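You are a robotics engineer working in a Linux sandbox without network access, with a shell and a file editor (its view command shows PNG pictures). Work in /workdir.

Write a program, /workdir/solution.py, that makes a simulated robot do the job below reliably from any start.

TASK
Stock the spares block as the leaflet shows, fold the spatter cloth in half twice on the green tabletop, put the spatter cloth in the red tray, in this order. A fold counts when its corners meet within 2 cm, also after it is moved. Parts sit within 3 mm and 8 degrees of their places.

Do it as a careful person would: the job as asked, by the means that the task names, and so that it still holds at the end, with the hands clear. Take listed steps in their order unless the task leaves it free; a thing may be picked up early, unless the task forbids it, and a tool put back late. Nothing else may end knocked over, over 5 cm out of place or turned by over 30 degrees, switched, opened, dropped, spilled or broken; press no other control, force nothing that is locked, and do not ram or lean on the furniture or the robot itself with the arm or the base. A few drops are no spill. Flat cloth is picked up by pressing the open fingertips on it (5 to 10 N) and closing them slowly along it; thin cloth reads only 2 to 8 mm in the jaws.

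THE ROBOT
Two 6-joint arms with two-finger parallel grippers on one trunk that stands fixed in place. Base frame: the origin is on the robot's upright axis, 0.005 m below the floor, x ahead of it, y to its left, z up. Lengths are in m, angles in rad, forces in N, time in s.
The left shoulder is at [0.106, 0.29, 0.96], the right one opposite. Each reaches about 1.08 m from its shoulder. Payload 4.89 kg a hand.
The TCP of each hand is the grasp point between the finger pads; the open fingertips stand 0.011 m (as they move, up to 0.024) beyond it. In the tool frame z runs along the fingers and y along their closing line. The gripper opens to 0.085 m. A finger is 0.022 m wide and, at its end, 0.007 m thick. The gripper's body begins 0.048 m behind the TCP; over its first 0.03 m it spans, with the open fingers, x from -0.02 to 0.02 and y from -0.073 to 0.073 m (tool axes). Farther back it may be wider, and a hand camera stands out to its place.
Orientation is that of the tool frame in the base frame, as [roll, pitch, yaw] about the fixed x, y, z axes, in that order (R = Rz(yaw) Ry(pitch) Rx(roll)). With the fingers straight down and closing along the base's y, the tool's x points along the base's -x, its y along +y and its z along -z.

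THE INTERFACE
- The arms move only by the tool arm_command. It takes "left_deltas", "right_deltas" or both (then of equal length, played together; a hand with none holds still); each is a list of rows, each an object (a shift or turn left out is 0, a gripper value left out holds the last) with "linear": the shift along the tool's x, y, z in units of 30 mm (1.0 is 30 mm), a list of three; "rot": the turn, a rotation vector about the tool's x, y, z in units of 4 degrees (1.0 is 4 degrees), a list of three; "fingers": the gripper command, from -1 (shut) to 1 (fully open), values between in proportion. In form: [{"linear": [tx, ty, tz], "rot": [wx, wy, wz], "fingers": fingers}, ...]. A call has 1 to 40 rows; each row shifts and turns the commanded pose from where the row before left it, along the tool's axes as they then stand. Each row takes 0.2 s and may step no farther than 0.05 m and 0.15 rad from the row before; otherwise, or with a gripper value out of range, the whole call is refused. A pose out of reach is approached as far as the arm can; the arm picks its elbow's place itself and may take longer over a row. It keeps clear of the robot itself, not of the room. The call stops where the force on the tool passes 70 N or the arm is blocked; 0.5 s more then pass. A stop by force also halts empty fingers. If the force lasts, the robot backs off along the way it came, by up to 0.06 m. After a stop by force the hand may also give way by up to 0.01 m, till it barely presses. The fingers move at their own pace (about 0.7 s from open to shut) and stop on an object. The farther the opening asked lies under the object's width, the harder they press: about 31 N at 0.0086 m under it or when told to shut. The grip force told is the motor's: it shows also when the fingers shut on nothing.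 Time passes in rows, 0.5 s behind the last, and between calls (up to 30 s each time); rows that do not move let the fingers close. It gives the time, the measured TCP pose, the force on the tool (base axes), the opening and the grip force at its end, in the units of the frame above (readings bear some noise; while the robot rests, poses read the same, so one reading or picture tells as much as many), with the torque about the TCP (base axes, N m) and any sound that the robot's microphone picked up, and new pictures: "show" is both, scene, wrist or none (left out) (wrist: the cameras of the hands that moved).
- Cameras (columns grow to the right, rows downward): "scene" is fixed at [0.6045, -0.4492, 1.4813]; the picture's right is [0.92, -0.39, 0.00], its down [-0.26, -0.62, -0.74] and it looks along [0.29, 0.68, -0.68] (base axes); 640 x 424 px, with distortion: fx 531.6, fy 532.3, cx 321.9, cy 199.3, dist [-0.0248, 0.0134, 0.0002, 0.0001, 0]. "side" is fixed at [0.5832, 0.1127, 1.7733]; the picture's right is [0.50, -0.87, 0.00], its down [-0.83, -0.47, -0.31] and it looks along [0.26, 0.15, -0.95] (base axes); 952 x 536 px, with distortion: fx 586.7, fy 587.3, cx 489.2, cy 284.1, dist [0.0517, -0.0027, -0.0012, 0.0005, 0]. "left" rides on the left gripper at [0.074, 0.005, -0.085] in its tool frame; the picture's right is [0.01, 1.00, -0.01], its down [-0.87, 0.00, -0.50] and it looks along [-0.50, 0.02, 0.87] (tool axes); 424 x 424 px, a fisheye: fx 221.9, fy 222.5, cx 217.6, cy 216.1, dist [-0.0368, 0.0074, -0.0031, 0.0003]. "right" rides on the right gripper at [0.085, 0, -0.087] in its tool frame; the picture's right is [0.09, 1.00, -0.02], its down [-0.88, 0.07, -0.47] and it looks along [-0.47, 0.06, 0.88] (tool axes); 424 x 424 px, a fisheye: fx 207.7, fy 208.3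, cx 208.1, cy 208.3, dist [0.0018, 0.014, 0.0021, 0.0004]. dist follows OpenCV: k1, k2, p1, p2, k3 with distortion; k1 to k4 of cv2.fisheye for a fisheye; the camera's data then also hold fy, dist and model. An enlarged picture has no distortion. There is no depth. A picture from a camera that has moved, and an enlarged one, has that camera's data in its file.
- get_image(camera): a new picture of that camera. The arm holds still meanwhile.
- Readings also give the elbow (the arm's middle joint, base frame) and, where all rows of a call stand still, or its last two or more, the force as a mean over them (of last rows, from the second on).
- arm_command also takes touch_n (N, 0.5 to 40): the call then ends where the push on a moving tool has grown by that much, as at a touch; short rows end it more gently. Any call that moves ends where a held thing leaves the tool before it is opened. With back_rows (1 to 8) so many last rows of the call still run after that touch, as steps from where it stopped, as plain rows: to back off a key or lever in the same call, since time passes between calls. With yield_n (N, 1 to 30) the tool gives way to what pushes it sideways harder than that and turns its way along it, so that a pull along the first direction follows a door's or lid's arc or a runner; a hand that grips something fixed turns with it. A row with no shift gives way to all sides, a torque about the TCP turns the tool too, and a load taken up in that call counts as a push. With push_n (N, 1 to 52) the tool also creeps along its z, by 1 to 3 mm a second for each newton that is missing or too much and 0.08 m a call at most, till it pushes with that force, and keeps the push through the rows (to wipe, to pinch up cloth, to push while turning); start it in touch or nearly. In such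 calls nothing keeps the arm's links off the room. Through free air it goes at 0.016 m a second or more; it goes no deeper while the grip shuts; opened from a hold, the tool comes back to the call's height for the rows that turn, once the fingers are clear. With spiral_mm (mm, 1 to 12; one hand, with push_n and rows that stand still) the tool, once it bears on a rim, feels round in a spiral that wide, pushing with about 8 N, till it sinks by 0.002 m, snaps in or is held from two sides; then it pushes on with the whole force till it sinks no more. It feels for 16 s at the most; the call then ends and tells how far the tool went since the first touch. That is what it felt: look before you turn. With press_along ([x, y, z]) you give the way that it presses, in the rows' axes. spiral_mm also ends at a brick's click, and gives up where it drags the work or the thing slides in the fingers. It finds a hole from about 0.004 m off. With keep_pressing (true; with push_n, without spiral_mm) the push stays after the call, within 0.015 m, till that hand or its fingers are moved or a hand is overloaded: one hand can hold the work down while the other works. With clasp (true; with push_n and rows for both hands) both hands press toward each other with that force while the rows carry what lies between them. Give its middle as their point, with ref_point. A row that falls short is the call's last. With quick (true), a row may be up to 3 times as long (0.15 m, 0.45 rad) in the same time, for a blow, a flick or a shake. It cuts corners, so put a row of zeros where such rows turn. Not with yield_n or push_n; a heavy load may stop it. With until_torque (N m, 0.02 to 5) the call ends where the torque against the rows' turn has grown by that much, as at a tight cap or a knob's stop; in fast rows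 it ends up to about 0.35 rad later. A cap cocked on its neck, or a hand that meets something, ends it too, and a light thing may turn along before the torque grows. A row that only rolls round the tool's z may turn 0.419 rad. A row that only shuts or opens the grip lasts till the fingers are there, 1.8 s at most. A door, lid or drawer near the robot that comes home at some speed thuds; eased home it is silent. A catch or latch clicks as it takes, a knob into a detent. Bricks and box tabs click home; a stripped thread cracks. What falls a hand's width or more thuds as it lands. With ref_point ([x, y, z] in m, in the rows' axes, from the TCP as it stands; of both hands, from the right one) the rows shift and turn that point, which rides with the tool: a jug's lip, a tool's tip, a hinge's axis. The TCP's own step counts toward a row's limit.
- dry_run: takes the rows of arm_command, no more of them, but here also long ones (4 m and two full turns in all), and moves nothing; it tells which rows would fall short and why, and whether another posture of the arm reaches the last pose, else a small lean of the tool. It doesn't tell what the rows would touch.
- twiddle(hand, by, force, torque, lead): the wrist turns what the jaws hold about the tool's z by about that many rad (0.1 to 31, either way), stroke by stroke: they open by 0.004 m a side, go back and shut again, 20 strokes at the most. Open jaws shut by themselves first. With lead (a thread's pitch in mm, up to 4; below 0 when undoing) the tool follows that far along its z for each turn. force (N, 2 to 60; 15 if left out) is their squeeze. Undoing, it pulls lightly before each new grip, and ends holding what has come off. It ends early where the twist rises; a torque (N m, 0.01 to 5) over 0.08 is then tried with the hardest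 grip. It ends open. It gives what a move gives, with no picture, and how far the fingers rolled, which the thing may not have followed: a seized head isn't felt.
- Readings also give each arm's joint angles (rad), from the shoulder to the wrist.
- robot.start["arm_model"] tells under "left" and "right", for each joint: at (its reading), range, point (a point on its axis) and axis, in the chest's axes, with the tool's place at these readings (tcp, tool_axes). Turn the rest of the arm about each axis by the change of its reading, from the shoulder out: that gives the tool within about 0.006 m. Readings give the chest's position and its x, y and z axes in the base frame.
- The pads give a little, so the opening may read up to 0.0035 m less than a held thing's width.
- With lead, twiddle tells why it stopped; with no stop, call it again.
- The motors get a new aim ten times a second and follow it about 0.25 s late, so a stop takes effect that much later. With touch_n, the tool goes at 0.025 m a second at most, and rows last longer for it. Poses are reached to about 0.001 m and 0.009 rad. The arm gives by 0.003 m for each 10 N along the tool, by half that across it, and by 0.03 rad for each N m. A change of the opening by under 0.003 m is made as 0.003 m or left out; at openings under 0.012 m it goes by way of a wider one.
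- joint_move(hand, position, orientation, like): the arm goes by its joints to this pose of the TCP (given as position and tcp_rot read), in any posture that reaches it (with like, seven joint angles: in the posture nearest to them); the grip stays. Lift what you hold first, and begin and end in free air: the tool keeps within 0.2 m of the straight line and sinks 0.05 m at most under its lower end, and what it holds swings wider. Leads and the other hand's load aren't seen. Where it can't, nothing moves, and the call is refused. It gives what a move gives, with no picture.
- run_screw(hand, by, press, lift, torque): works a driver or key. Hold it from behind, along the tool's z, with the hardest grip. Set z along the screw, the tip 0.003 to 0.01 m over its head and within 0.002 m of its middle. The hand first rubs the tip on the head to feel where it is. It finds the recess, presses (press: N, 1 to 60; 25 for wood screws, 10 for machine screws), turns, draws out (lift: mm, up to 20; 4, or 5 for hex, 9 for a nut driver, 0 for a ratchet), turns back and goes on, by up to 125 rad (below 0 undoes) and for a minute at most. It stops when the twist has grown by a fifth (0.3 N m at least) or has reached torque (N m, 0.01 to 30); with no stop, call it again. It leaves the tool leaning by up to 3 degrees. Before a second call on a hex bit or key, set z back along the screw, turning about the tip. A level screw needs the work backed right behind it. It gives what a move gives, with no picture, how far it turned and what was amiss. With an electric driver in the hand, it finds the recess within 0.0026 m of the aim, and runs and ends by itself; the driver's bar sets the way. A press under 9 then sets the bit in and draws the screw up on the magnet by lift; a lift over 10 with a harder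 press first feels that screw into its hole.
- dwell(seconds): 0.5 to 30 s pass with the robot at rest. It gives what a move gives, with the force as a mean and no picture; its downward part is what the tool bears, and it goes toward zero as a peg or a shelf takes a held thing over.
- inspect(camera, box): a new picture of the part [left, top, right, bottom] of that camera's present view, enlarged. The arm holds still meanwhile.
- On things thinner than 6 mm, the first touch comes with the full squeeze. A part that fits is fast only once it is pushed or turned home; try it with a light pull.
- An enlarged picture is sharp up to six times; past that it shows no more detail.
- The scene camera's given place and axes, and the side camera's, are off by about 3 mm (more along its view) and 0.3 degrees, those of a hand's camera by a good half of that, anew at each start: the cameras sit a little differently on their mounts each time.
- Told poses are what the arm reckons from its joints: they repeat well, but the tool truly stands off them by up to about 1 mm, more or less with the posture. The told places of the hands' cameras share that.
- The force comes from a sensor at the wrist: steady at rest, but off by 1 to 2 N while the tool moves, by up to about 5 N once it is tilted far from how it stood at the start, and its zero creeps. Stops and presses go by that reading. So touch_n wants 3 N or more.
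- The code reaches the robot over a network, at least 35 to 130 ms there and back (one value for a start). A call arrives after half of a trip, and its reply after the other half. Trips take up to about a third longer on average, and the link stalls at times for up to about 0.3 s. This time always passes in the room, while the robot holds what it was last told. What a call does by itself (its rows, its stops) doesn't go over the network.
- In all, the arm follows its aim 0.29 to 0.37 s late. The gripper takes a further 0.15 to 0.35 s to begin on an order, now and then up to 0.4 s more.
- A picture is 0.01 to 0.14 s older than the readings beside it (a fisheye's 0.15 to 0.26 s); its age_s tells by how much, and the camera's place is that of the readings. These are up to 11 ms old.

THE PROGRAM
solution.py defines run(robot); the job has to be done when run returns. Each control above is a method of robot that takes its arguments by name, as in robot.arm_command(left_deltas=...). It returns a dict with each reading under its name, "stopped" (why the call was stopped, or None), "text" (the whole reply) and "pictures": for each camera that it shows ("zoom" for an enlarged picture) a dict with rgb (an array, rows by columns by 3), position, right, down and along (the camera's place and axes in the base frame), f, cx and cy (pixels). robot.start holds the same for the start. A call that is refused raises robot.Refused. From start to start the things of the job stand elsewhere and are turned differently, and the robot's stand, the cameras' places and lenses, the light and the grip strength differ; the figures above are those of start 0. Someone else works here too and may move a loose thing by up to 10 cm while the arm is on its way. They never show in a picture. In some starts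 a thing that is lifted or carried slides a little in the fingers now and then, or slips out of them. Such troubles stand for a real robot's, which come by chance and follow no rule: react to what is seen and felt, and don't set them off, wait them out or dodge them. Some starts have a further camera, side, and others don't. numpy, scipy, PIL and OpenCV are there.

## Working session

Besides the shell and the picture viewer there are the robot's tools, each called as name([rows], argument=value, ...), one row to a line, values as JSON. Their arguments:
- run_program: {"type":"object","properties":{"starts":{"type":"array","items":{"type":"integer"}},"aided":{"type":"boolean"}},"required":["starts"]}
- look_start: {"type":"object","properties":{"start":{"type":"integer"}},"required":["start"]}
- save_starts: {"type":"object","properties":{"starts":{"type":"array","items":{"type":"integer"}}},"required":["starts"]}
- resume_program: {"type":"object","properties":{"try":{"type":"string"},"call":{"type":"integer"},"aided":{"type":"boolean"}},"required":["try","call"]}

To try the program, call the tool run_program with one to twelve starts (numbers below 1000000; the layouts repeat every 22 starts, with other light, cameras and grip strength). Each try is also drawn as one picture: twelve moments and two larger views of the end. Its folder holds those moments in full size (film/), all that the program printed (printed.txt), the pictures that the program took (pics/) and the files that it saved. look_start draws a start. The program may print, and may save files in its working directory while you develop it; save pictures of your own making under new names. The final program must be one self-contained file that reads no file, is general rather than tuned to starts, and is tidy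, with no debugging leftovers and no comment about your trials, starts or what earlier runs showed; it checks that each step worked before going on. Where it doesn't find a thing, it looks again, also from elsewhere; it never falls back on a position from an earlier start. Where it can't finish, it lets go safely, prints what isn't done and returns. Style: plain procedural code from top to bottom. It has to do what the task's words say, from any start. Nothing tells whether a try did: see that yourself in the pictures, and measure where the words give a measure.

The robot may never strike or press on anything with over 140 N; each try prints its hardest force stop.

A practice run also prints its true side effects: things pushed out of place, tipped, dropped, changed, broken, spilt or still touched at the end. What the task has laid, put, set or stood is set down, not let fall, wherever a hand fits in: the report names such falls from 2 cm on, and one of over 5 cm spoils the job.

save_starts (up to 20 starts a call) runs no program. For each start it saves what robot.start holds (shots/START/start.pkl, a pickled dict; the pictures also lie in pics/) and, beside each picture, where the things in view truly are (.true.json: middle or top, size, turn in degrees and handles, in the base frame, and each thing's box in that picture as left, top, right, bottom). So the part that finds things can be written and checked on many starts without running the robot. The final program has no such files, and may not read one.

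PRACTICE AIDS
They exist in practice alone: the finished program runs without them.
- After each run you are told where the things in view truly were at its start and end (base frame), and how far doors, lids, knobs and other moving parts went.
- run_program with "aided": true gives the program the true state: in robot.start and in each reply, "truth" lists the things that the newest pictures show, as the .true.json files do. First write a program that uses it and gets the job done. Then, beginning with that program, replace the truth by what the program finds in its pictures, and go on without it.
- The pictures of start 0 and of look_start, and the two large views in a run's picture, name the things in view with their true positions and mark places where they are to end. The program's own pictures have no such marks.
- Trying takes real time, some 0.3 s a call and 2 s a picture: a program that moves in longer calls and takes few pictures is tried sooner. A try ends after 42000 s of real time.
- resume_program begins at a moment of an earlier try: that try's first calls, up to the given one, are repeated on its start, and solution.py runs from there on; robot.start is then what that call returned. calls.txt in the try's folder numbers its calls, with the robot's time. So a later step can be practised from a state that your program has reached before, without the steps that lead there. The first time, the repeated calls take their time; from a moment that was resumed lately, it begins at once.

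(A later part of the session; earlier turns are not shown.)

View /workdir/tmp/m.png

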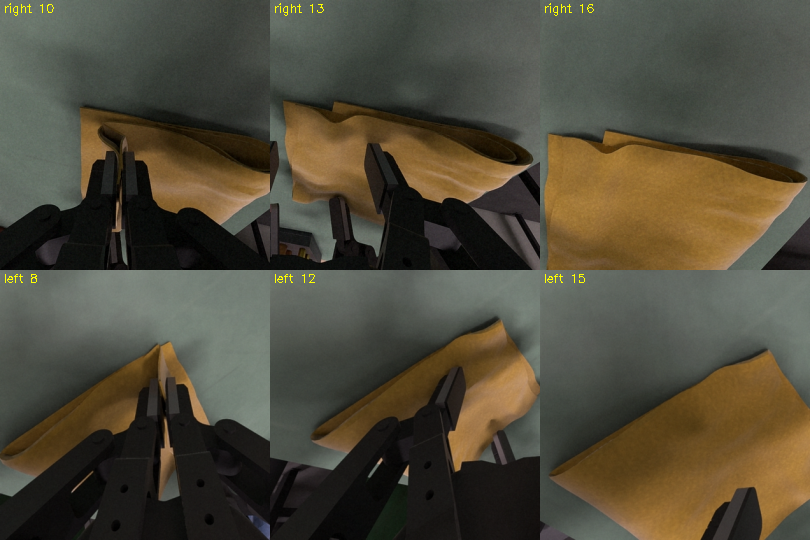

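```bash
cd /workdir; cat src/g_cloth.py
```

```text
# ---------------------------------------------------------------- looking at the cloth

# An edge of the cloth is (middle, direction away from the robot, length).
OUTWARD = {"left": 1, "right": -1}


def see_cloth(hand):
    """Look at the cloth from above; notes what is round it and gives its shape."""
    for height in (0.16 + np.ptp(S["cloth"] @ S["inward"]) / 2, 0.34, 0.38, 0.34):
        centre = at_height(rectangle(S["cloth"]).mean(0), S["top"])
        spot = on_table(np.clip(depth_behind_edge(centre) + 0.05, 0.14, 0.42), centre @ S["leftward"])
        go_high({hand: view_pose(hand, spot, height)})
        picture = look(hand)
        points = cloth_points(picture, centre, 0.5)
        if points is not None:
            shape = cloth_shape(points - edge_error(picture, hull(points)) * S["inward"], S["inward"])
            S["cloth"], S["clutter"] = shape["outline"], clutter(picture, centre)
            if np.linalg.norm(shape["centre"] - centre) < 0.05:
                return shape
    raise RuntimeError("the cloth was not found")


def expect_cloth(edge, length):
    middle, inward, width = edge
    S["cloth"] = np.array([middle + u * length * inward + v * width / 2 * cross(UP, inward)
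                           for u, v in ((0, -1), (1, -1), (1, 1), (0, 1))])


def within(points, outline, margin):
    return points is not None and all(depth_in(outline, point) > -margin for point in hull(points))


def folds_in(shape):
    """How often the cloth is folded in half, by its size against its size when flat; None if it lies otherwise."""
    sides = np.sort([shape["length"], shape["width"]]) / S["flat"]
    for folds, expected in enumerate(((1, 1), (0.5, 1), (0.5, 0.5))):
        if shape["fill"] > 0.88 and np.abs(sides - expected).max() < 0.1:
            return folds
    return None


def seen_edge(expected, way, sides):
    """The cloth's near (way 1) or far (way -1) edge as both hands see it, placed by its corners on the given sides."""
    middle, inward, width = expected
    left, corners = cross(UP, inward), {}
    for hand in HANDS:
        corner = middle + OUTWARD[hand] * width / 2 * left
        points = cloth_points(look(hand), corner, 0.09, 0.001)
        if points is None:
            return expected
        corners[hand] = cloth_corner(points, OUTWARD[hand] * left, -way * inward)
        if np.linalg.norm(corners[hand] - corner) > 0.07:
            return expected
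    left = unit(corners["left"] - corners["right"])
    return np.mean([corners[side] - OUTWARD[side] * width / 2 * left for side in sides], 0), cross(left, UP), width


# ---------------------------------------------------------------- sliding and clamping the cloth

# The cloth is slid over the table's edge and clamped there, one finger under it and one on it.
# A hold gives for each hand how far to the left of an edge's middle it clamps, and how far it is swung round.
FLAT_OVERHANG, STRIP_OVERHANG, CORNER_OVERHANG = 0.021, 0.029, 0.031
FLAT_INSET, STRIP_INSET = 0.03, 0.024
EDGE_GAP, CLAMP_TILT, CLAMP_OPENING, SWUNG_APART = 0.003, 1.0, 0.062, 0.35
# The lower fingertip's way round the overhang to the table's face, as (ahead, height, lean, opening).
WAY_IN = [(-0.04, 0.14, 0.6, CLAMP_OPENING), (-0.044, 0.02, CLAMP_TILT, CLAMP_OPENING),
          (-0.038, -0.025, CLAMP_TILT, CLAMP_OPENING), (-0.012, -0.031, CLAMP_TILT, CLAMP_OPENING),
          (0, -0.031, CLAMP_TILT, CLAMP_OPENING)]


def holding_cloth(hands):
    return all(0.001 < S["width"][hand] < 0.012 for hand in hands)


def leaning(hand, pose_at, wanted):
    """Of the poses that a function gives for a lean, one in reach and clear of things, nearest to the wanted lean."""
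    poses = [pose_at(wanted + change) for change in sorted(np.linspace(-0.4, 1.2, 33), key=abs)]
    balls = obstacles(on_block(0.0, 0.0, 0.0))
    return max(poses, key=lambda pose: min(clearance(pose, 0.022, balls), 0.002) if reaches(hand, *pose, 0.03) else -1)


def lower_fingertip(R, opening):
    return R @ [0, -math.copysign(opening / 2, R[2, 1]), fingertip(opening)]


def clamp_pose(hand, hold, edge, ahead, height, tilt, opening=0.0):
    """A hand's pose with its lower fingertip so far ahead of an edge and above it, and its camera outward."""
    (middle, inward, _), (aside, swing) = edge, hold[hand]
    left, way = cross(UP, inward), turn(UP, swing) @ inward
    tip = middle + aside * left + ahead * inward + height * UP
    clamping = tool_frame(lean(way, CLAMP_TILT), OUTWARD[hand] * lean(way, CLAMP_TILT + math.pi / 2))

    def pose_at(tilt):
        R = turn(left, CLAMP_TILT - tilt) @ clamping
        return tip - lower_fingertip(R, opening), R
    return leaning(hand, pose_at, tilt) if tilt < CLAMP_TILT else pose_at(tilt)


def at_corners(width, inset):
    return {hand: OUTWARD[hand] * (width / 2 - inset) for hand in HANDS}


def best_hold(asides, side):
    """The least swung hold that the arms can take at a place along the table's edge, or None.

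    Two hands that clamp close together are swung apart.
    """
    rim, both = (on_table(0, side), S["inward"], 0), len(asides) > 1
    apart = SWUNG_APART * (both and asides["left"] < 0.09)
    for swing in (0, -0.15, -0.3, -0.45, -0.6) if both else (0,):
        hold = {hand: (aside, swing - OUTWARD[hand] * apart) for hand, aside in asides.items()}
        if all(reaches(hand, *clamp_pose(hand, hold, rim, *point)) for hand in hold
               for point in WAY_IN[1:] + [(-0.015, 0, CLAMP_TILT), (-0.02, 0.13, CLAMP_TILT)]):
            return hold
    return None


def best_side(asides, wanted, length, width):
    """The place along the table's edge where a cloth of this size lies clear of other things and is easy to clamp."""
    others = S["clutter"][depth_behind_edge(S["clutter"]) < length] @ S["leftward"]

    def cost(side):
        holds = [best_hold(asides, side + error) for error in (-0.01, 0.01)]
        swing = max(-swing for hold in holds for _, swing in hold.values()) if all(holds) else 100
        gap = np.abs(others - side).min(initial=1) - width / 2
        return 8 * max(0.025 - gap, 0) + abs(side - wanted) + 0.5 * swing
    return min(wanted + np.arange(-0.2, 0.201, 0.01), key=cost)


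def angle_to_inward(direction):
    return math.atan2(-direction @ S["leftward"], direction @ S["inward"])


def slide_cloth(presses, closing, opening, pivot, goals):
    """Press the fingers of each hand on a point of the cloth and lead a pivot through goals (point, angle turned).

    Gives whether the cloth still lay where it was seen.
    """
    def route(hand, closing):
        poses = []
        for goal, angle in [(pivot, 0)] + goals:
            point, span = goal + turn(UP, angle) @ (presses[hand] - pivot), turn(UP, angle) @ closing
            away = cross(span, UP) * np.sign(cross(span, UP) @ (point - S["arm"][hand]["shoulder"]))
            poses.append(leaning(hand, lambda tilt: tip_pose(point, tool_frame(lean(away, tilt), span), opening), 0))
        return poses

    def winding(hand, poses):
        rolls = [posture(hand, *pose)[1] for pose in poses]
        return np.abs(rolls).max() + 10 * (abs(rolls[-1] - rolls[0] + goals[-1][1]) > 2)

    routes = {hand: min(route(hand, closing), route(hand, -closing), key=lambda poses: winding(hand, poses)) for hand in presses}
    go_high({hand: raised(poses[0], 0.14) for hand, poses in routes.items()})
    move_together({hand: [raised(poses[0], 0.04)] for hand, poses in routes.items()}, opening=opening)
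    if not all(arrived(hand, raised(poses[0], 0.04)) and within(cloth_points(look(hand), presses[hand], 0.1), S["cloth"], 0.03)
               for hand, poses in routes.items()):
        return False
    move_together({hand: [raised(poses[0], 0.012)] for hand, poses in routes.items()}, step=0.015)
    move_together({hand: [raised(poses[0], 0.001)] for hand, poses in routes.items()}, step=0.0015, touch_n=3)
    send({hand: [S["aim"][hand]] * 7 for hand in routes}, push_n=5)
    move_together({hand: [raised(pose, (S["aim"][hand][0] - poses[0][0])[2]) for pose in poses[1:]]
                   for hand, poses in routes.items()}, step=0.006, swing=0.07, push_n=5)
    move_together({hand: [raised(S["aim"][hand], 0.04)] for hand in routes}, step=0.02)
    S["cloth"] = goals[-1][0] + (S["cloth"] - pivot) @ turn(UP, goals[-1][1]).T
    S["open"] = turn(UP, goals[-1][1]) @ S["open"]
    return True


def shape_as_expected(hand):
    """The cloth's shape if it lies where it was slid to, else None."""
    expected = S["cloth"]
    shape = see_cloth(hand)
    return shape if within(shape["outline"], expected, 0.03) and depth_behind_edge(shape["outline"]).min() < -0.005 else None


def turn_to_edge(hand, shape, along, overhang, asides):
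    """Turn the folded cloth so that a direction in it points away from the robot and its near end overhangs the table.

    Gives its shape there, or None.
    """
    centre, length, angle = shape["centre"], np.ptp(shape["outline"] @ along), angle_to_inward(along)
    side = best_side(asides, centre @ S["leftward"], length, 0.2)
    goals = [(on_table(length / 2 + 0.01, side), angle)] * (abs(angle) > 0.3)
    goals.append((on_table(((centre - shape["outline"]) @ along).max() - overhang, side), angle))
    return shape_as_expected(hand) if slide_cloth({hand: centre}, along, FULL_OPENING, centre, goals) else None


def carry_cloth(hold, edge, path, **options):
    """Lead the hands along a path of (ahead, height, lean) from an edge; whether they still hold the cloth."""
    reply = move_together({hand: [clamp_pose(hand, hold, edge, *point) for point in path] for hand in hold}, **options)
    return not reply["stopped"] and holding_cloth(hold)


def work_fingers(hold, edge, path):
    """Move the hands and their fingers together through a path of (ahead, height, lean, opening), a row each."""
    send({hand: [clamp_pose(hand, hold, edge, *point) for point in path] for hand in hold}, [point[3] for point in path])


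def feel_edge(shape):
    """Note the table's front edge as a fingertip of each hand feels it in front of the flat cloth."""
    asides, felt = at_corners(shape["width"], FLAT_INSET), {}
    side = best_side(asides, shape["centre"] @ S["leftward"], 0.06, shape["width"])
    hold, rim = best_hold(asides, side), (on_table(0, side), S["inward"], 0)
    require(hold, "the table's edge is out of reach")
    go_high({hand: clamp_pose(hand, hold, rim, *WAY_IN[0]) for hand in hold})
    carry_cloth(hold, rim, [(-0.018, height, CLAMP_TILT, 0.04) for height in (0.03, -0.012)], opening=0.04)
    for hand in hold:
        touched = move(hand, [clamp_pose(hand, hold, rim, 0.014, -0.012, CLAMP_TILT, 0.04)], step=0.0012, touch_n=4)["stopped"]
        p, R = S["pose"][hand]
        felt[hand] = p + lower_fingertip(R, 0.04) + 0.011 * abs(R[:, 0] @ S["inward"]) * S["inward"]
        move(hand, [clamp_pose(hand, hold, rim, -0.018, height, CLAMP_TILT, 0.04) for height in (-0.012, 0.03)])
        require(touched, "the table's edge could not be felt")
    S["leftward"] = unit(at_height(felt["left"] - felt["right"], 0))
    S["inward"] = cross(S["leftward"], UP)
    S["front"] = felt["left"] @ S["inward"]


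def clamp_overhang(asides, middle):
    """Clamp the cloth beside a point that overhangs the table; gives the hold and the depth of the bite, or None."""
    hold = best_hold(asides, middle @ S["leftward"])
    if not hold:
        return None
    gap = EDGE_GAP + max(0.011 * abs(math.sin(swing)) for _, swing in hold.values())
    rim = (on_table(-gap, middle @ S["leftward"]), S["inward"], 0)
    go_high({hand: clamp_pose(hand, hold, rim, *WAY_IN[0]) for hand in hold})
    carry_cloth(hold, rim, WAY_IN[1:-1], opening=CLAMP_OPENING)
    carry_cloth(hold, rim, WAY_IN[-1:], step=0.003, touch_n=4)
    if all(arrived(hand, clamp_pose(hand, hold, rim, *WAY_IN[-1])) for hand in hold):
        work_fingers(hold, rim, [(0, -opening / 2, CLAMP_TILT, opening) for opening in np.linspace(CLAMP_OPENING, 0.016, 12)])
        work_fingers(hold, rim, [(0, 0.002, CLAMP_TILT, 0)] * 9)
        if holding_cloth(hold):
            return hold, (rim[0] - middle) @ S["inward"]
        work_fingers(hold, rim, [(0, -0.008, CLAMP_TILT, 0.02)] * 4)
    carry_cloth(hold, rim, [(-0.04, -0.008, CLAMP_TILT, 0.02), WAY_IN[1]])
    return None


def lay_edge(hold, edge, bite, tilt, level):
    """Lower the held edge onto an edge, the fingers leaning toward the cloth, and draw them off it."""
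    path = [(bite + ahead, level + height, share * tilt)
            for ahead, height, share in ((0.032, 0.05, 0.7), (0.012, 0.022, 1), (0.007, 0.006, 1))]
    carry_cloth(hold, edge, path, step=0.012)
    work_fingers(hold, edge, [(*path[-1], opening) for opening in (0.014, 0.018, 0.022, 0.022)])
    carry_cloth(hold, edge, [(-0.008, level + height, tilt, 0.022) for height in (bite + 0.005, 0.09)], step=0.01)


def pin_edge(hold, edge, flap):
    """Pin the held flap's root down with the inner fingers, and open the outer ones so that it falls on an edge."""
    carry_cloth(hold, edge, [(-flap - 0.025, 0.06, -0.1), (-flap, 0.022, 0.15)], step=0.012)
    paths, openings = {}, np.linspace(0.012, 0.06, 17)
    for hand in hold:
        p, R = S["aim"][hand]
        move(hand, [tip_pose(at_height(p + fingertip(0) * R[:, 2], S["top"] + 0.004), R, 0)], step=0.0015, touch_n=3)
        p, outward = S["aim"][hand][0], R[:, 1] * np.sign(R[:, 1] @ edge[1])
        paths[hand] = [(p + outward * opening / 2 + (fingertip(0) - fingertip(opening)) * R[:, 2], R)
                       for opening in [0, *openings]]
    send(paths, openings)
    move_together({hand: [raised(path[-1], 0.08)] for hand, path in paths.items()}, step=0.012, opening=openings[-1])


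# ---------------------------------------------------------------- folding the cloth and putting it away

def fold_first(hand, shape):
    """Hang the cloth from its near corners, lay its lower half down away from the robot and bring the corners back."""
    middle, inward, width = near_edge(shape)
    left, asides = cross(UP, inward), at_corners(width, FLAT_INSET)
    presses = {hand: middle + 0.042 * inward + 0.95 * aside * left for hand, aside in asides.items()}
    side = best_side(asides, middle @ S["leftward"], shape["length"] - FLAT_OVERHANG, width)
    shape = (slide_cloth(presses, left, 0.03, middle, [(on_table(-FLAT_OVERHANG, side), angle_to_inward(inward))])
             and shape_as_expected(hand))
    clamped = shape and clamp_overhang(asides, near_edge(shape)[0])
    if not clamped:
        return
    hold, bite = clamped
    hang, laid = shape["length"] - bite, (on_table(0.03, side), S["inward"], width)
    if (carry_cloth(hold, laid, [(-0.03, 0.04, CLAMP_TILT), (0.05, 0.16, 0.5), (0.05, hang + 0.015, 0.1),
                                 (0, hang + 0.015, 0)], step=0.02)
            and carry_cloth(hold, laid, [(0, hang - 0.005, 0), (0.035, hang - 0.045, 0), (0.15, 0.115, 0.1),
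                                         (0.09, 0.1, 0.3)], step=0.012)):
        laid = seen_edge(laid, 1, HANDS)
    lay_edge(hold, laid, bite + 0.008, 0.6, 0.004)
    expect_cloth(laid, shape["length"] / 2)
    S["open"] = -laid[1]


def fold_second(hand, shape):
    """Turn the strip end on, draw it toward the robot by its near corners and turn these over onto the far ones."""
    along = shape["ahead"] if shape["length"] > shape["width"] else cross(UP, shape["ahead"])
    along = along * OUTWARD[hand] * np.sign(cross(UP, along) @ S["open"])
    shape = turn_to_edge(hand, shape, along, STRIP_OVERHANG, at_corners(S["flat"] / 2, STRIP_INSET))
    near = shape and near_edge(shape)
    clamped = near and clamp_overhang(at_corners(near[2], STRIP_INSET), near[0])
    if not clamped:
        return
    (hold, bite), half = clamped, shape["length"] / 2
    crease = on_table(0.02, near[0] @ S["leftward"])
    far = (on_table(half, (shape["centre"] + half * shape["ahead"]) @ S["leftward"]), shape["ahead"], near[2])
    arc = [((bite - half) * math.cos(angle), (half - bite) * math.sin(angle), 0.6 - 0.55 * angle)
           for angle in np.linspace(0.2, 1.7, 7)]
    if carry_cloth(hold, (crease, S["inward"], 0), arc, step=0.012):
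        far = seen_edge(far, -1, [hand])
    hold = {name: (aside, -OUTWARD[name] * SWUNG_APART) for name, (aside, _) in hold.items()}
    pin_edge(hold, (far[0], turn(UP, -angle_to_inward(near[1])) @ far[1], 0), bite + 0.008)
    expect_cloth(far, -half)
    S["open"] = S["inward"] + OUTWARD[hand] * S["leftward"]


def diagonal(shape, direction):
    """The direction of the cloth's diagonal that is nearest to a given one."""
    return max((unit(corner - at_height(shape["centre"], corner[2])) for corner in rectangle(shape["outline"])),
               key=lambda way: way @ direction)


def see_tray(hand, hold, height):
    """Carry the cloth to where the hand's camera sees all of the tray past it, and note the tray's place."""
    for aside in (0.12, 0.16, 0.08):
        middle = at_height(S["tray"].mean(0), S["top"])
        way = unit(at_height(middle - S["arm"][hand]["shoulder"], 0))
        if not carry_cloth(hold, (middle - OUTWARD[hand] * aside * cross(UP, way), way, 0), [(-0.14, height, 0.2)], step=0.02):
            return False
        area, corners = find_tray(look(hand), middle, 0.35)
        if area:
            S["tray"] = corners
            if area > 0.025:
                return True
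    return False


def place_in_tray(hand, hold, length, bite):
    """The held corner's place and the cloth's direction, along that diagonal of the tray which suits the hand best."""
    middle = at_height(S["tray"].mean(0), S["top"] + TRAY_FLOOR)

    def cost(laid):
        first, last = (clamp_pose(hand, hold, laid, *point) for point in ((length - 0.02, length, 0.2), (bite, 0.01, 0.45)))
        return (10 * (not (reaches(hand, *first) and reaches(hand, *last))) + first[1][2, 2]
                + abs(posture(hand, *last)[1] - posture(hand, *S["aim"][hand])[1])
                - 100 * min(clearance(last, 0.022, obstacles(last[0])), 0.02))
    return min(((middle - length / 2 * way, way, 0) for way in map(unit, S["tray"] - S["tray"].mean(0))), key=cost)


def carry_to_tray(hand, shape):
    """Hang the folded cloth from its open corner, set the opposite one into the tray's far corner and lay it down."""
    shape = turn_to_edge(hand, shape, diagonal(shape, -S["open"]), CORNER_OVERHANG, {hand: 0})
    if not shape:
        return
    along = diagonal(shape, S["inward"])
    extent = (shape["outline"] - shape["centre"]) @ along
    corner, length = shape["centre"] + extent.min() * along, np.ptp(extent)
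    clamped = clamp_overhang({hand: 0}, corner)
    if not clamped:
        return
    hold, bite = clamped
    hang, laid = length - bite, (on_table(0.02, corner @ S["leftward"]), S["inward"], 0)
    if (carry_cloth(hold, laid, [(-0.02, 0.04, CLAMP_TILT), (0.05, hang, 0.5), (0.05, hang + 0.1, 0.2)], step=0.02)
            and see_tray(hand, hold, hang + 0.1)):
        laid = place_in_tray(hand, hold, length, bite)
    carry_cloth(hold, laid, [(length - 0.02, hang + height, 0.2) for height in (0.1, 0.02)], step=0.02)
    carry_cloth(hold, laid, [(length - 0.025, hang - 0.005, 0.25), (length - 0.07, hang - 0.045, 0.3)], step=0.012)
    lay_edge(hold, laid, bite - 0.005, 0.45, 0.002)
    S["cloth"] = laid[0] + (S["cloth"] - corner) @ turn(UP, -angle_to_inward(laid[1])).T
    S["open"] = -laid[1]


def fold_and_stow(hand):
    """Look at the cloth and do what is due, till it lies in the tray folded twice."""
    shape = see_cloth(hand)
    S["flat"], S["open"] = (shape["length"] + shape["width"]) / 2, -S["inward"]
    feel_edge(shape)
    for _ in range(14):
        shape = see_cloth(hand)
        centre, folds = shape["centre"], folds_in(shape)
        if depth_behind_edge(shape["outline"]).min() < -0.012:
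            slide_cloth({hand: centre}, S["leftward"], FULL_OPENING, centre, [(centre + 0.05 * S["inward"], 0)])
            continue
        require(folds is not None, "the cloth lies in a heap")
        if folds == 2 and within(shape["outline"], S["tray"], 0.006):
            return
        require(depth_in(S["tray"], centre) < -0.03, "the cloth lies on the tray's rim")
        (fold_first, fold_second, carry_to_tray)[folds](hand, shape)
    raise RuntimeError("the cloth could not be taken hold of")
```

```bash
cd /workdir; cat src/x20.py src/x21.py; cat mk; ls src
```

```text
def close_up(tag=""):
    for h in HANDS:
        p, R = S["pose"][h]; S["cameras"].pop(h, None) if h not in S.setdefault("fresh", set()) else 0; S["fresh"].add(h)
        zoom(h, at_height(S["spot"][h], S["top"] + 0.01), 0.07)
    P(tag, st())
def at_apex(robot):
    hand = start(robot)
    tips = {h: S["pose"][h][0] + lower_fingertip(S["pose"][h][1], 0) for h in HANDS}
    a = np.linalg.norm(tips["left"] - tips["right"]) / 2
    hold = {h: (OUTWARD[h] * a, math.asin(S["pose"][h][1][:, 2] @ S["leftward"] / math.sin(CLAMP_TILT))) for h in HANDS}
    mid = (tips["left"] + tips["right"]) / 2; width = 2 * (a + STRIP_INSET)
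    far = seen_edge((on_table(0.14, mid @ S["leftward"]), S["inward"], width), -1, [hand])
    bite = 0.0245 - EDGE_GAP - 0.011 * abs(math.sin(hold["left"][1]))
    S["spot"] = {h: far[0] - 0.03 * S["inward"] + OUTWARD[h] * 0.06 * S["leftward"] for h in HANDS}
    hold = {name: (aside, max(swing, -0.35)) for name, (aside, swing) in hold.items()}
    return hand, hold, (far[0], turn(UP, -0.05 * (hand == "right")) @ far[1], 0), bite + 0.003

_send = send
def send(paths, openings=(), **k):
    r = _send(paths, openings, **k)
    if len(openings) or ("touch_n" in k and "right" in paths): close_up()
    P("   ", [(rel(S["pose"][h][0] + lower_fingertip(S["pose"][h][1], S["width"][h])), round(r[h + "_ft_force"][2])) for h in HANDS])
    return r
def run(robot):
    hand, hold, edge, bite = at_apex(robot)
    pin_edge({name: (aside, -OUTWARD[name] * SWUNG_APART) for name, (aside, _) in hold.items()}, edge, bite + 0.005)
#!/bin/bash
cd /workdir; cat src/a_base.py src/c_plan.py src/d_see.py src/e_survey.py src/f_parts.py $(ls src/[gh]_*.py 2>/dev/null) src/dev.py $(for x in "$@"; do echo src/$x.py; done) > solution.py && python -c "import solution"
a_base.py
c_plan.py
d_see.py
dev.py
dev2.py
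e_survey.py
f_parts.py
g_cloth.py
h_run.py
x1.py
x10.py
x11.py
x12.py
x13.py
x14.py
x15.py
x16.py
x17.py
x18.py
x19.py
x2.py
x20.py
x21.py
x3.py
x4.py
x5.py
x6.py
x7.py
x8.py
x9.py
xc.py
xf.py
```

```bash
cd /workdir; cat src/a_base.py; cat src/h_run.py
```

```text
import math

import cv2
import numpy as np
from scipy import ndimage
from scipy.optimize import least_squares
from scipy.spatial.transform import Rotation

UP = np.array([0.0, 0.0, 1.0])
HANDS = ("left", "right")
FULL_OPENING = 0.085
TRUNK_FRONT, TRUNK_TOP = 0.155, 0.8
USUAL_TABLE_HEIGHT = 0.75

# What the program knows at the moment: the robot, its last readings and what it has seen.
S = {}


# ---------------------------------------------------------------- geometry

def unit(v):
    v = np.asarray(v, float)
    return v / max(np.linalg.norm(v), 1e-12)


def cross(a, b):
    return np.array([a[1] * b[2] - a[2] * b[1], a[2] * b[0] - a[0] * b[2], a[0] * b[1] - a[1] * b[0]])


def heading(angle):
    return np.array([math.cos(angle), math.sin(angle), 0.0])


def bearing(direction):
    return math.atan2(direction[1], direction[0])


def at_height(point, z):
    return np.array([point[0], point[1], z])


def turn(axis, angle):
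    return Rotation.from_rotvec(unit(axis) * angle).as_matrix()


def tool_frame(along, closing):
    """Orientation with the fingers along one direction and closing along another."""
    z = unit(along)
    y = unit(closing - z * (closing @ z))
    return np.column_stack([cross(y, z), y, z])


# ---------------------------------------------------------------- the arms

def read_arm(start, hand):
    """Link lengths of an arm, from the model that the robot gives."""
    model = start["arm_model"][hand]
    point, axis = np.array(model["point"]), np.array(model["axis"])
    side = axis[1]
    flat = point - np.outer(point @ side, side)
    tcp = np.array(model["tcp"])
    return {"shoulder": np.array(start["chest position"]) + point[0],
            "upper": np.linalg.norm(flat[3] - flat[1]),
            "fore": np.linalg.norm(flat[4] - flat[3]),
            "offset": (point[5] - point[0]) @ side,
            "wrist": abs((point[6] - point[5]) @ axis[5]),
            "tool": abs((tcp - point[5]) @ axis[6]),
            "bend": model["range"][4],
            "roll": model["range"][6][1]}


def wrist_axes(hand, p, z):
    """The wrist's middle, the normal of the arm's plane and the axis of the fifth joint."""
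    arm = S["arm"][hand]
    middle = p - arm["tool"] * z
    d = middle - arm["shoulder"]
    azimuth = math.atan2(d[1], d[0]) - math.asin(arm["offset"] / max(math.hypot(d[0], d[1]), 0.15))
    side = heading(azimuth + math.pi / 2)
    return middle, side, unit(cross(z, side))


def posture(hand, p, R):
    """How much reach is to spare at a pose, the last joint's angle and the places of the wrist joints."""
    arm = S["arm"][hand]
    middle, side, fifth = wrist_axes(hand, p, R[:, 2])
    second = middle - arm["wrist"] * fifth
    first = second - arm["offset"] * side
    spare = arm["upper"] + arm["fore"] - np.linalg.norm(first - arm["shoulder"])
    roll = math.atan2(fifth @ R[:, 1], -fifth @ R[:, 0])
    return spare, roll, (middle, second, first)


def rolled(hand, p, z, roll):
    """The orientation with the fingers along z and the last joint at the given angle."""
    fifth = wrist_axes(hand, p, z)[2]
    x = -fifth * math.cos(roll) - cross(z, fifth) * math.sin(roll)
    return np.column_stack([x, cross(z, x), z])


def reaches(hand, p, R, margin=0.012):
    """Whether the arm takes a pose inside its joints' ranges, clear of the trunk and of the wrist's singular posture."""
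    arm = S["arm"][hand]
    spare, roll, (middle, second, first) = posture(hand, p, R)
    side = (second - first) / arm["offset"]
    if not margin < spare < 0.6 or abs(roll) > arm["roll"] - 0.08 or abs(side @ R[:, 2]) > 0.85:
        return False
    if min(math.hypot(max(x - TRUNK_FRONT, 0), max(z - TRUNK_TOP, 0)) for x, _, z in (middle, second, first)) < 0.073:
        return False
    span = np.linalg.norm(first - arm["shoulder"])
    bend = (math.acos((first - arm["shoulder"])[2] / span)
            + math.acos((arm["fore"] ** 2 + span ** 2 - arm["upper"] ** 2) / (2 * arm["fore"] * span))
            + math.atan2(R[:, 2] @ cross(side, UP), -R[2, 2]))
    return arm["bend"][0] + 0.1 < bend < arm["bend"][1] - 0.1


def note(reply):
    """Keep the readings of a reply."""
    for hand in HANDS:
        if hand + "_position" in reply:
            S["pose"][hand] = (np.array(reply[hand + "_position"], float),
                               Rotation.from_euler("xyz", reply[hand + "_tcp_rot"]).as_matrix())
            S["width"][hand] = reply[hand + "_width"]
            S["grip"][hand] = reply[hand + "_gripper_force"]
    return reply


def between(hand, a, b, count):
    """Poses from a to b; the last joint turns the way that stays inside its range."""
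    (p0, R0), (p1, R1) = a, b
    r0, r1 = posture(hand, p0, R0)[1], posture(hand, p1, R1)[1]
    poses = []
    for t in np.arange(1, count + 1) / count:
        p = p0 + t * (p1 - p0)
        poses.append((p, rolled(hand, p, unit((1 - t) * R0[:, 2] + t * R1[:, 2]), r0 + t * (r1 - r0))))
    return poses


def angle_between(R0, R1):
    return math.acos(np.clip((np.trace(R0.T @ R1) - 1) / 2, -1, 1))


def rows_needed(hand, a, b, step, swing):
    count = max(1, math.ceil(np.linalg.norm(b[0] - a[0]) / step),
                math.ceil(abs(posture(hand, *a)[1] - posture(hand, *b)[1])))
    while count < 200:
        poses = [a] + between(hand, a, b, count)
        fastest = max(angle_between(u[1], v[1]) for u, v in zip(poses, poses[1:]))
        if fastest <= swing:
            break
        count = math.ceil(count * fastest / swing)
    return count


def rows_through(pose, poses, openings):
    rows = []
    for (p0, R0), (p1, R1) in zip([pose] + poses, poses):
        rows.append({"linear": (R0.T @ (p1 - p0) / 0.03).tolist(),
                     "rot": (Rotation.from_matrix(R0.T @ R1).as_rotvec() / math.radians(4)).tolist()})
    for row, opening in zip(rows, openings):
        row["fingers"] = float(np.clip(2 * opening / FULL_OPENING - 1, -1, 1))
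    return rows


def send(paths, openings=(), **options):
    """One call through the poses of each hand. The robot's aim is tracked, or read where it has strayed."""
    deltas = {hand + "_deltas": rows_through(S["aim"][hand], poses, openings) for hand, poses in paths.items()}
    reply = note(S["robot"].arm_command(**deltas, **options))
    for hand, poses in paths.items():
        (p, R), (q, Q) = poses[-1], S["pose"][hand]
        if reply["stopped"] or np.linalg.norm(p - q) > 0.0015:
            p = q
        S["aim"][hand] = (p, Q if angle_between(R, Q) > 0.015 else R)
    return reply


def move_together(routes, step=0.04, swing=0.13, opening=None, **options):
    """Lead each hand through its waypoints, in step with the other; gives the last reply."""
    legs = {hand: list(zip([S["aim"][hand]] + route, route)) for hand, route in routes.items()}
    paths = {hand: [] for hand in routes}
    for ends in zip(*legs.values()):
        count = max(rows_needed(hand, a, b, step, swing) for hand, (a, b) in zip(legs, ends))
        for hand, (a, b) in zip(legs, ends):
            paths[hand] += between(hand, a, b, count)
    for first in range(0, max(len(poses) for poses in paths.values()), 40):
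        reply = send({hand: poses[first:first + 40] for hand, poses in paths.items()},
                     [] if opening is None else [opening], **options)
        if reply["stopped"]:
            break
    return reply


def move(hand, route, **options):
    return move_together({hand: route}, **options)


def arrived(hand, pose, within=0.004):
    p, R = S["pose"][hand]
    return np.linalg.norm(p - pose[0]) < within and angle_between(R, pose[1]) < 0.06


def go(hand, route, **options):
    """Move through free air; whether the hand got there."""
    return not move(hand, route, **options)["stopped"] and arrived(hand, route[-1], 0.008)


def set_fingers(hand, opening):
    send({hand: [S["aim"][hand]]}, [opening])
    return S["width"][hand]


def begin(robot):
    S.clear()
    S.update(robot=robot, pose={}, width={}, grip={}, mount={}, green={}, loose=[], seated={}, scale=1.0,
             top=USUAL_TABLE_HEIGHT, block=None, cloth=None, taken=None,
             arm={hand: read_arm(robot.start, hand) for hand in HANDS})
    note(robot.start)
    S["aim"] = dict(S["pose"])
    S["cameras"] = {name: remounted(picture, name) for name, picture in robot.start["pictures"].items()}


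# ---------------------------------------------------------------- the cameras

def camera_axes(picture):
    return np.column_stack([picture["right"], picture["down"], picture["along"]])


def project(picture, points):
    """Pixels of points of the base frame."""
    c = (np.asarray(points, float) - picture["position"]) @ camera_axes(picture)
    depth = np.maximum(c[..., 2], 1e-3)
    x, y = c[..., 0] / depth, c[..., 1] / depth
    k = picture.get("dist")
    if picture.get("model") == "fisheye":
        r = np.maximum(np.hypot(x, y), 1e-9)
        a = np.arctan(r)
        gain = a * (1 + k[0] * a ** 2 + k[1] * a ** 4 + k[2] * a ** 6 + k[3] * a ** 8) / r
        x, y = x * gain, y * gain
    elif k is not None:
        rr = np.minimum(x * x + y * y, 2.0)
        gain = 1 + k[0] * rr + k[1] * rr ** 2 + k[4] * rr ** 3
        x, y = (x * gain + 2 * k[2] * x * y + k[3] * (rr + 2 * x * x),
                y * gain + k[2] * (rr + 2 * y * y) + 2 * k[3] * x * y)
    return np.stack([picture["f"] * x + picture["cx"], picture.get("fy", picture["f"]) * y + picture["cy"]], -1)


def remounted(picture, camera):
    """A picture with its camera's name, the pose of the hand that bears it, and the correction of its mount."""
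    shift, twist = S["mount"].get(camera, (np.zeros(3), np.zeros(3)))
    axes = camera_axes(picture)
    right, down, along = (axes @ Rotation.from_rotvec(twist).as_matrix()).T
    return dict(picture, position=picture["position"] + axes @ shift, right=right, down=down, along=along,
                camera=camera, hands={hand: (S["pose"][hand], S["width"][hand]) for hand in HANDS})


def look(camera):
    return remounted(S["robot"].get_image(camera=camera)["pictures"][camera], camera)


def present_view(camera):
    """The data of a camera as it stands now."""
    if camera not in S["cameras"]:
        S["cameras"][camera] = look(camera)
    picture = S["cameras"][camera]
    if camera not in HANDS:
        return picture
    (p0, R0), (p, R) = picture["hands"][camera][0], S["pose"][camera]
    return dict(picture, position=p + R @ R0.T @ (picture["position"] - p0),
                **{key: R @ R0.T @ picture[key] for key in ("right", "down", "along")})


def zoom(camera, point, radius):
    """An enlarged picture of what lies within the radius of a point."""
    view = present_view(camera)
    ray = unit(point - view["position"])
    a = unit(cross(ray, view["down"]))
    b = cross(ray, a)
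    pixels = project(view, [point + radius * d for d in (a, -a, b, -b)])
    height, width = view["rgb"].shape[:2]
    low = np.clip(pixels.min(0), 0, [width - 20, height - 20])
    high = np.clip(pixels.max(0), low + 20, [width, height])
    box = [int(round(v)) for v in (*low, *high)]
    return remounted(S["robot"].inspect(camera=camera, box=box)["pictures"]["zoom"], camera)


# ---------------------------------------------------------------- the job

def let_go():
    """Set down whatever a hand still holds, and bring both hands clear of the work."""
    for hand in HANDS:
        if S["width"][hand] > 0.001 and S["grip"][hand] > 8:
            p, R = S["aim"][hand]
            move(hand, [(at_height(p, S["top"] + 0.03), R)], step=0.005, touch_n=4)
            set_fingers(hand, S["width"][hand] + 0.015)
    go_high({})


def run(robot):
    begin(robot)
    to_do = ["stock the spares block", "fold the spatter cloth twice and put it in the red tray"]
    try:
        stock_block(find_workplace())
        to_do.pop(0)
        fold_and_stow(nearest_hand(S["tray"].mean(0)))
    except (RuntimeError, robot.Refused) as trouble:
        print(f"Stopped: {trouble}. Not done: {'; '.join(to_do)}.")
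    let_go()
```

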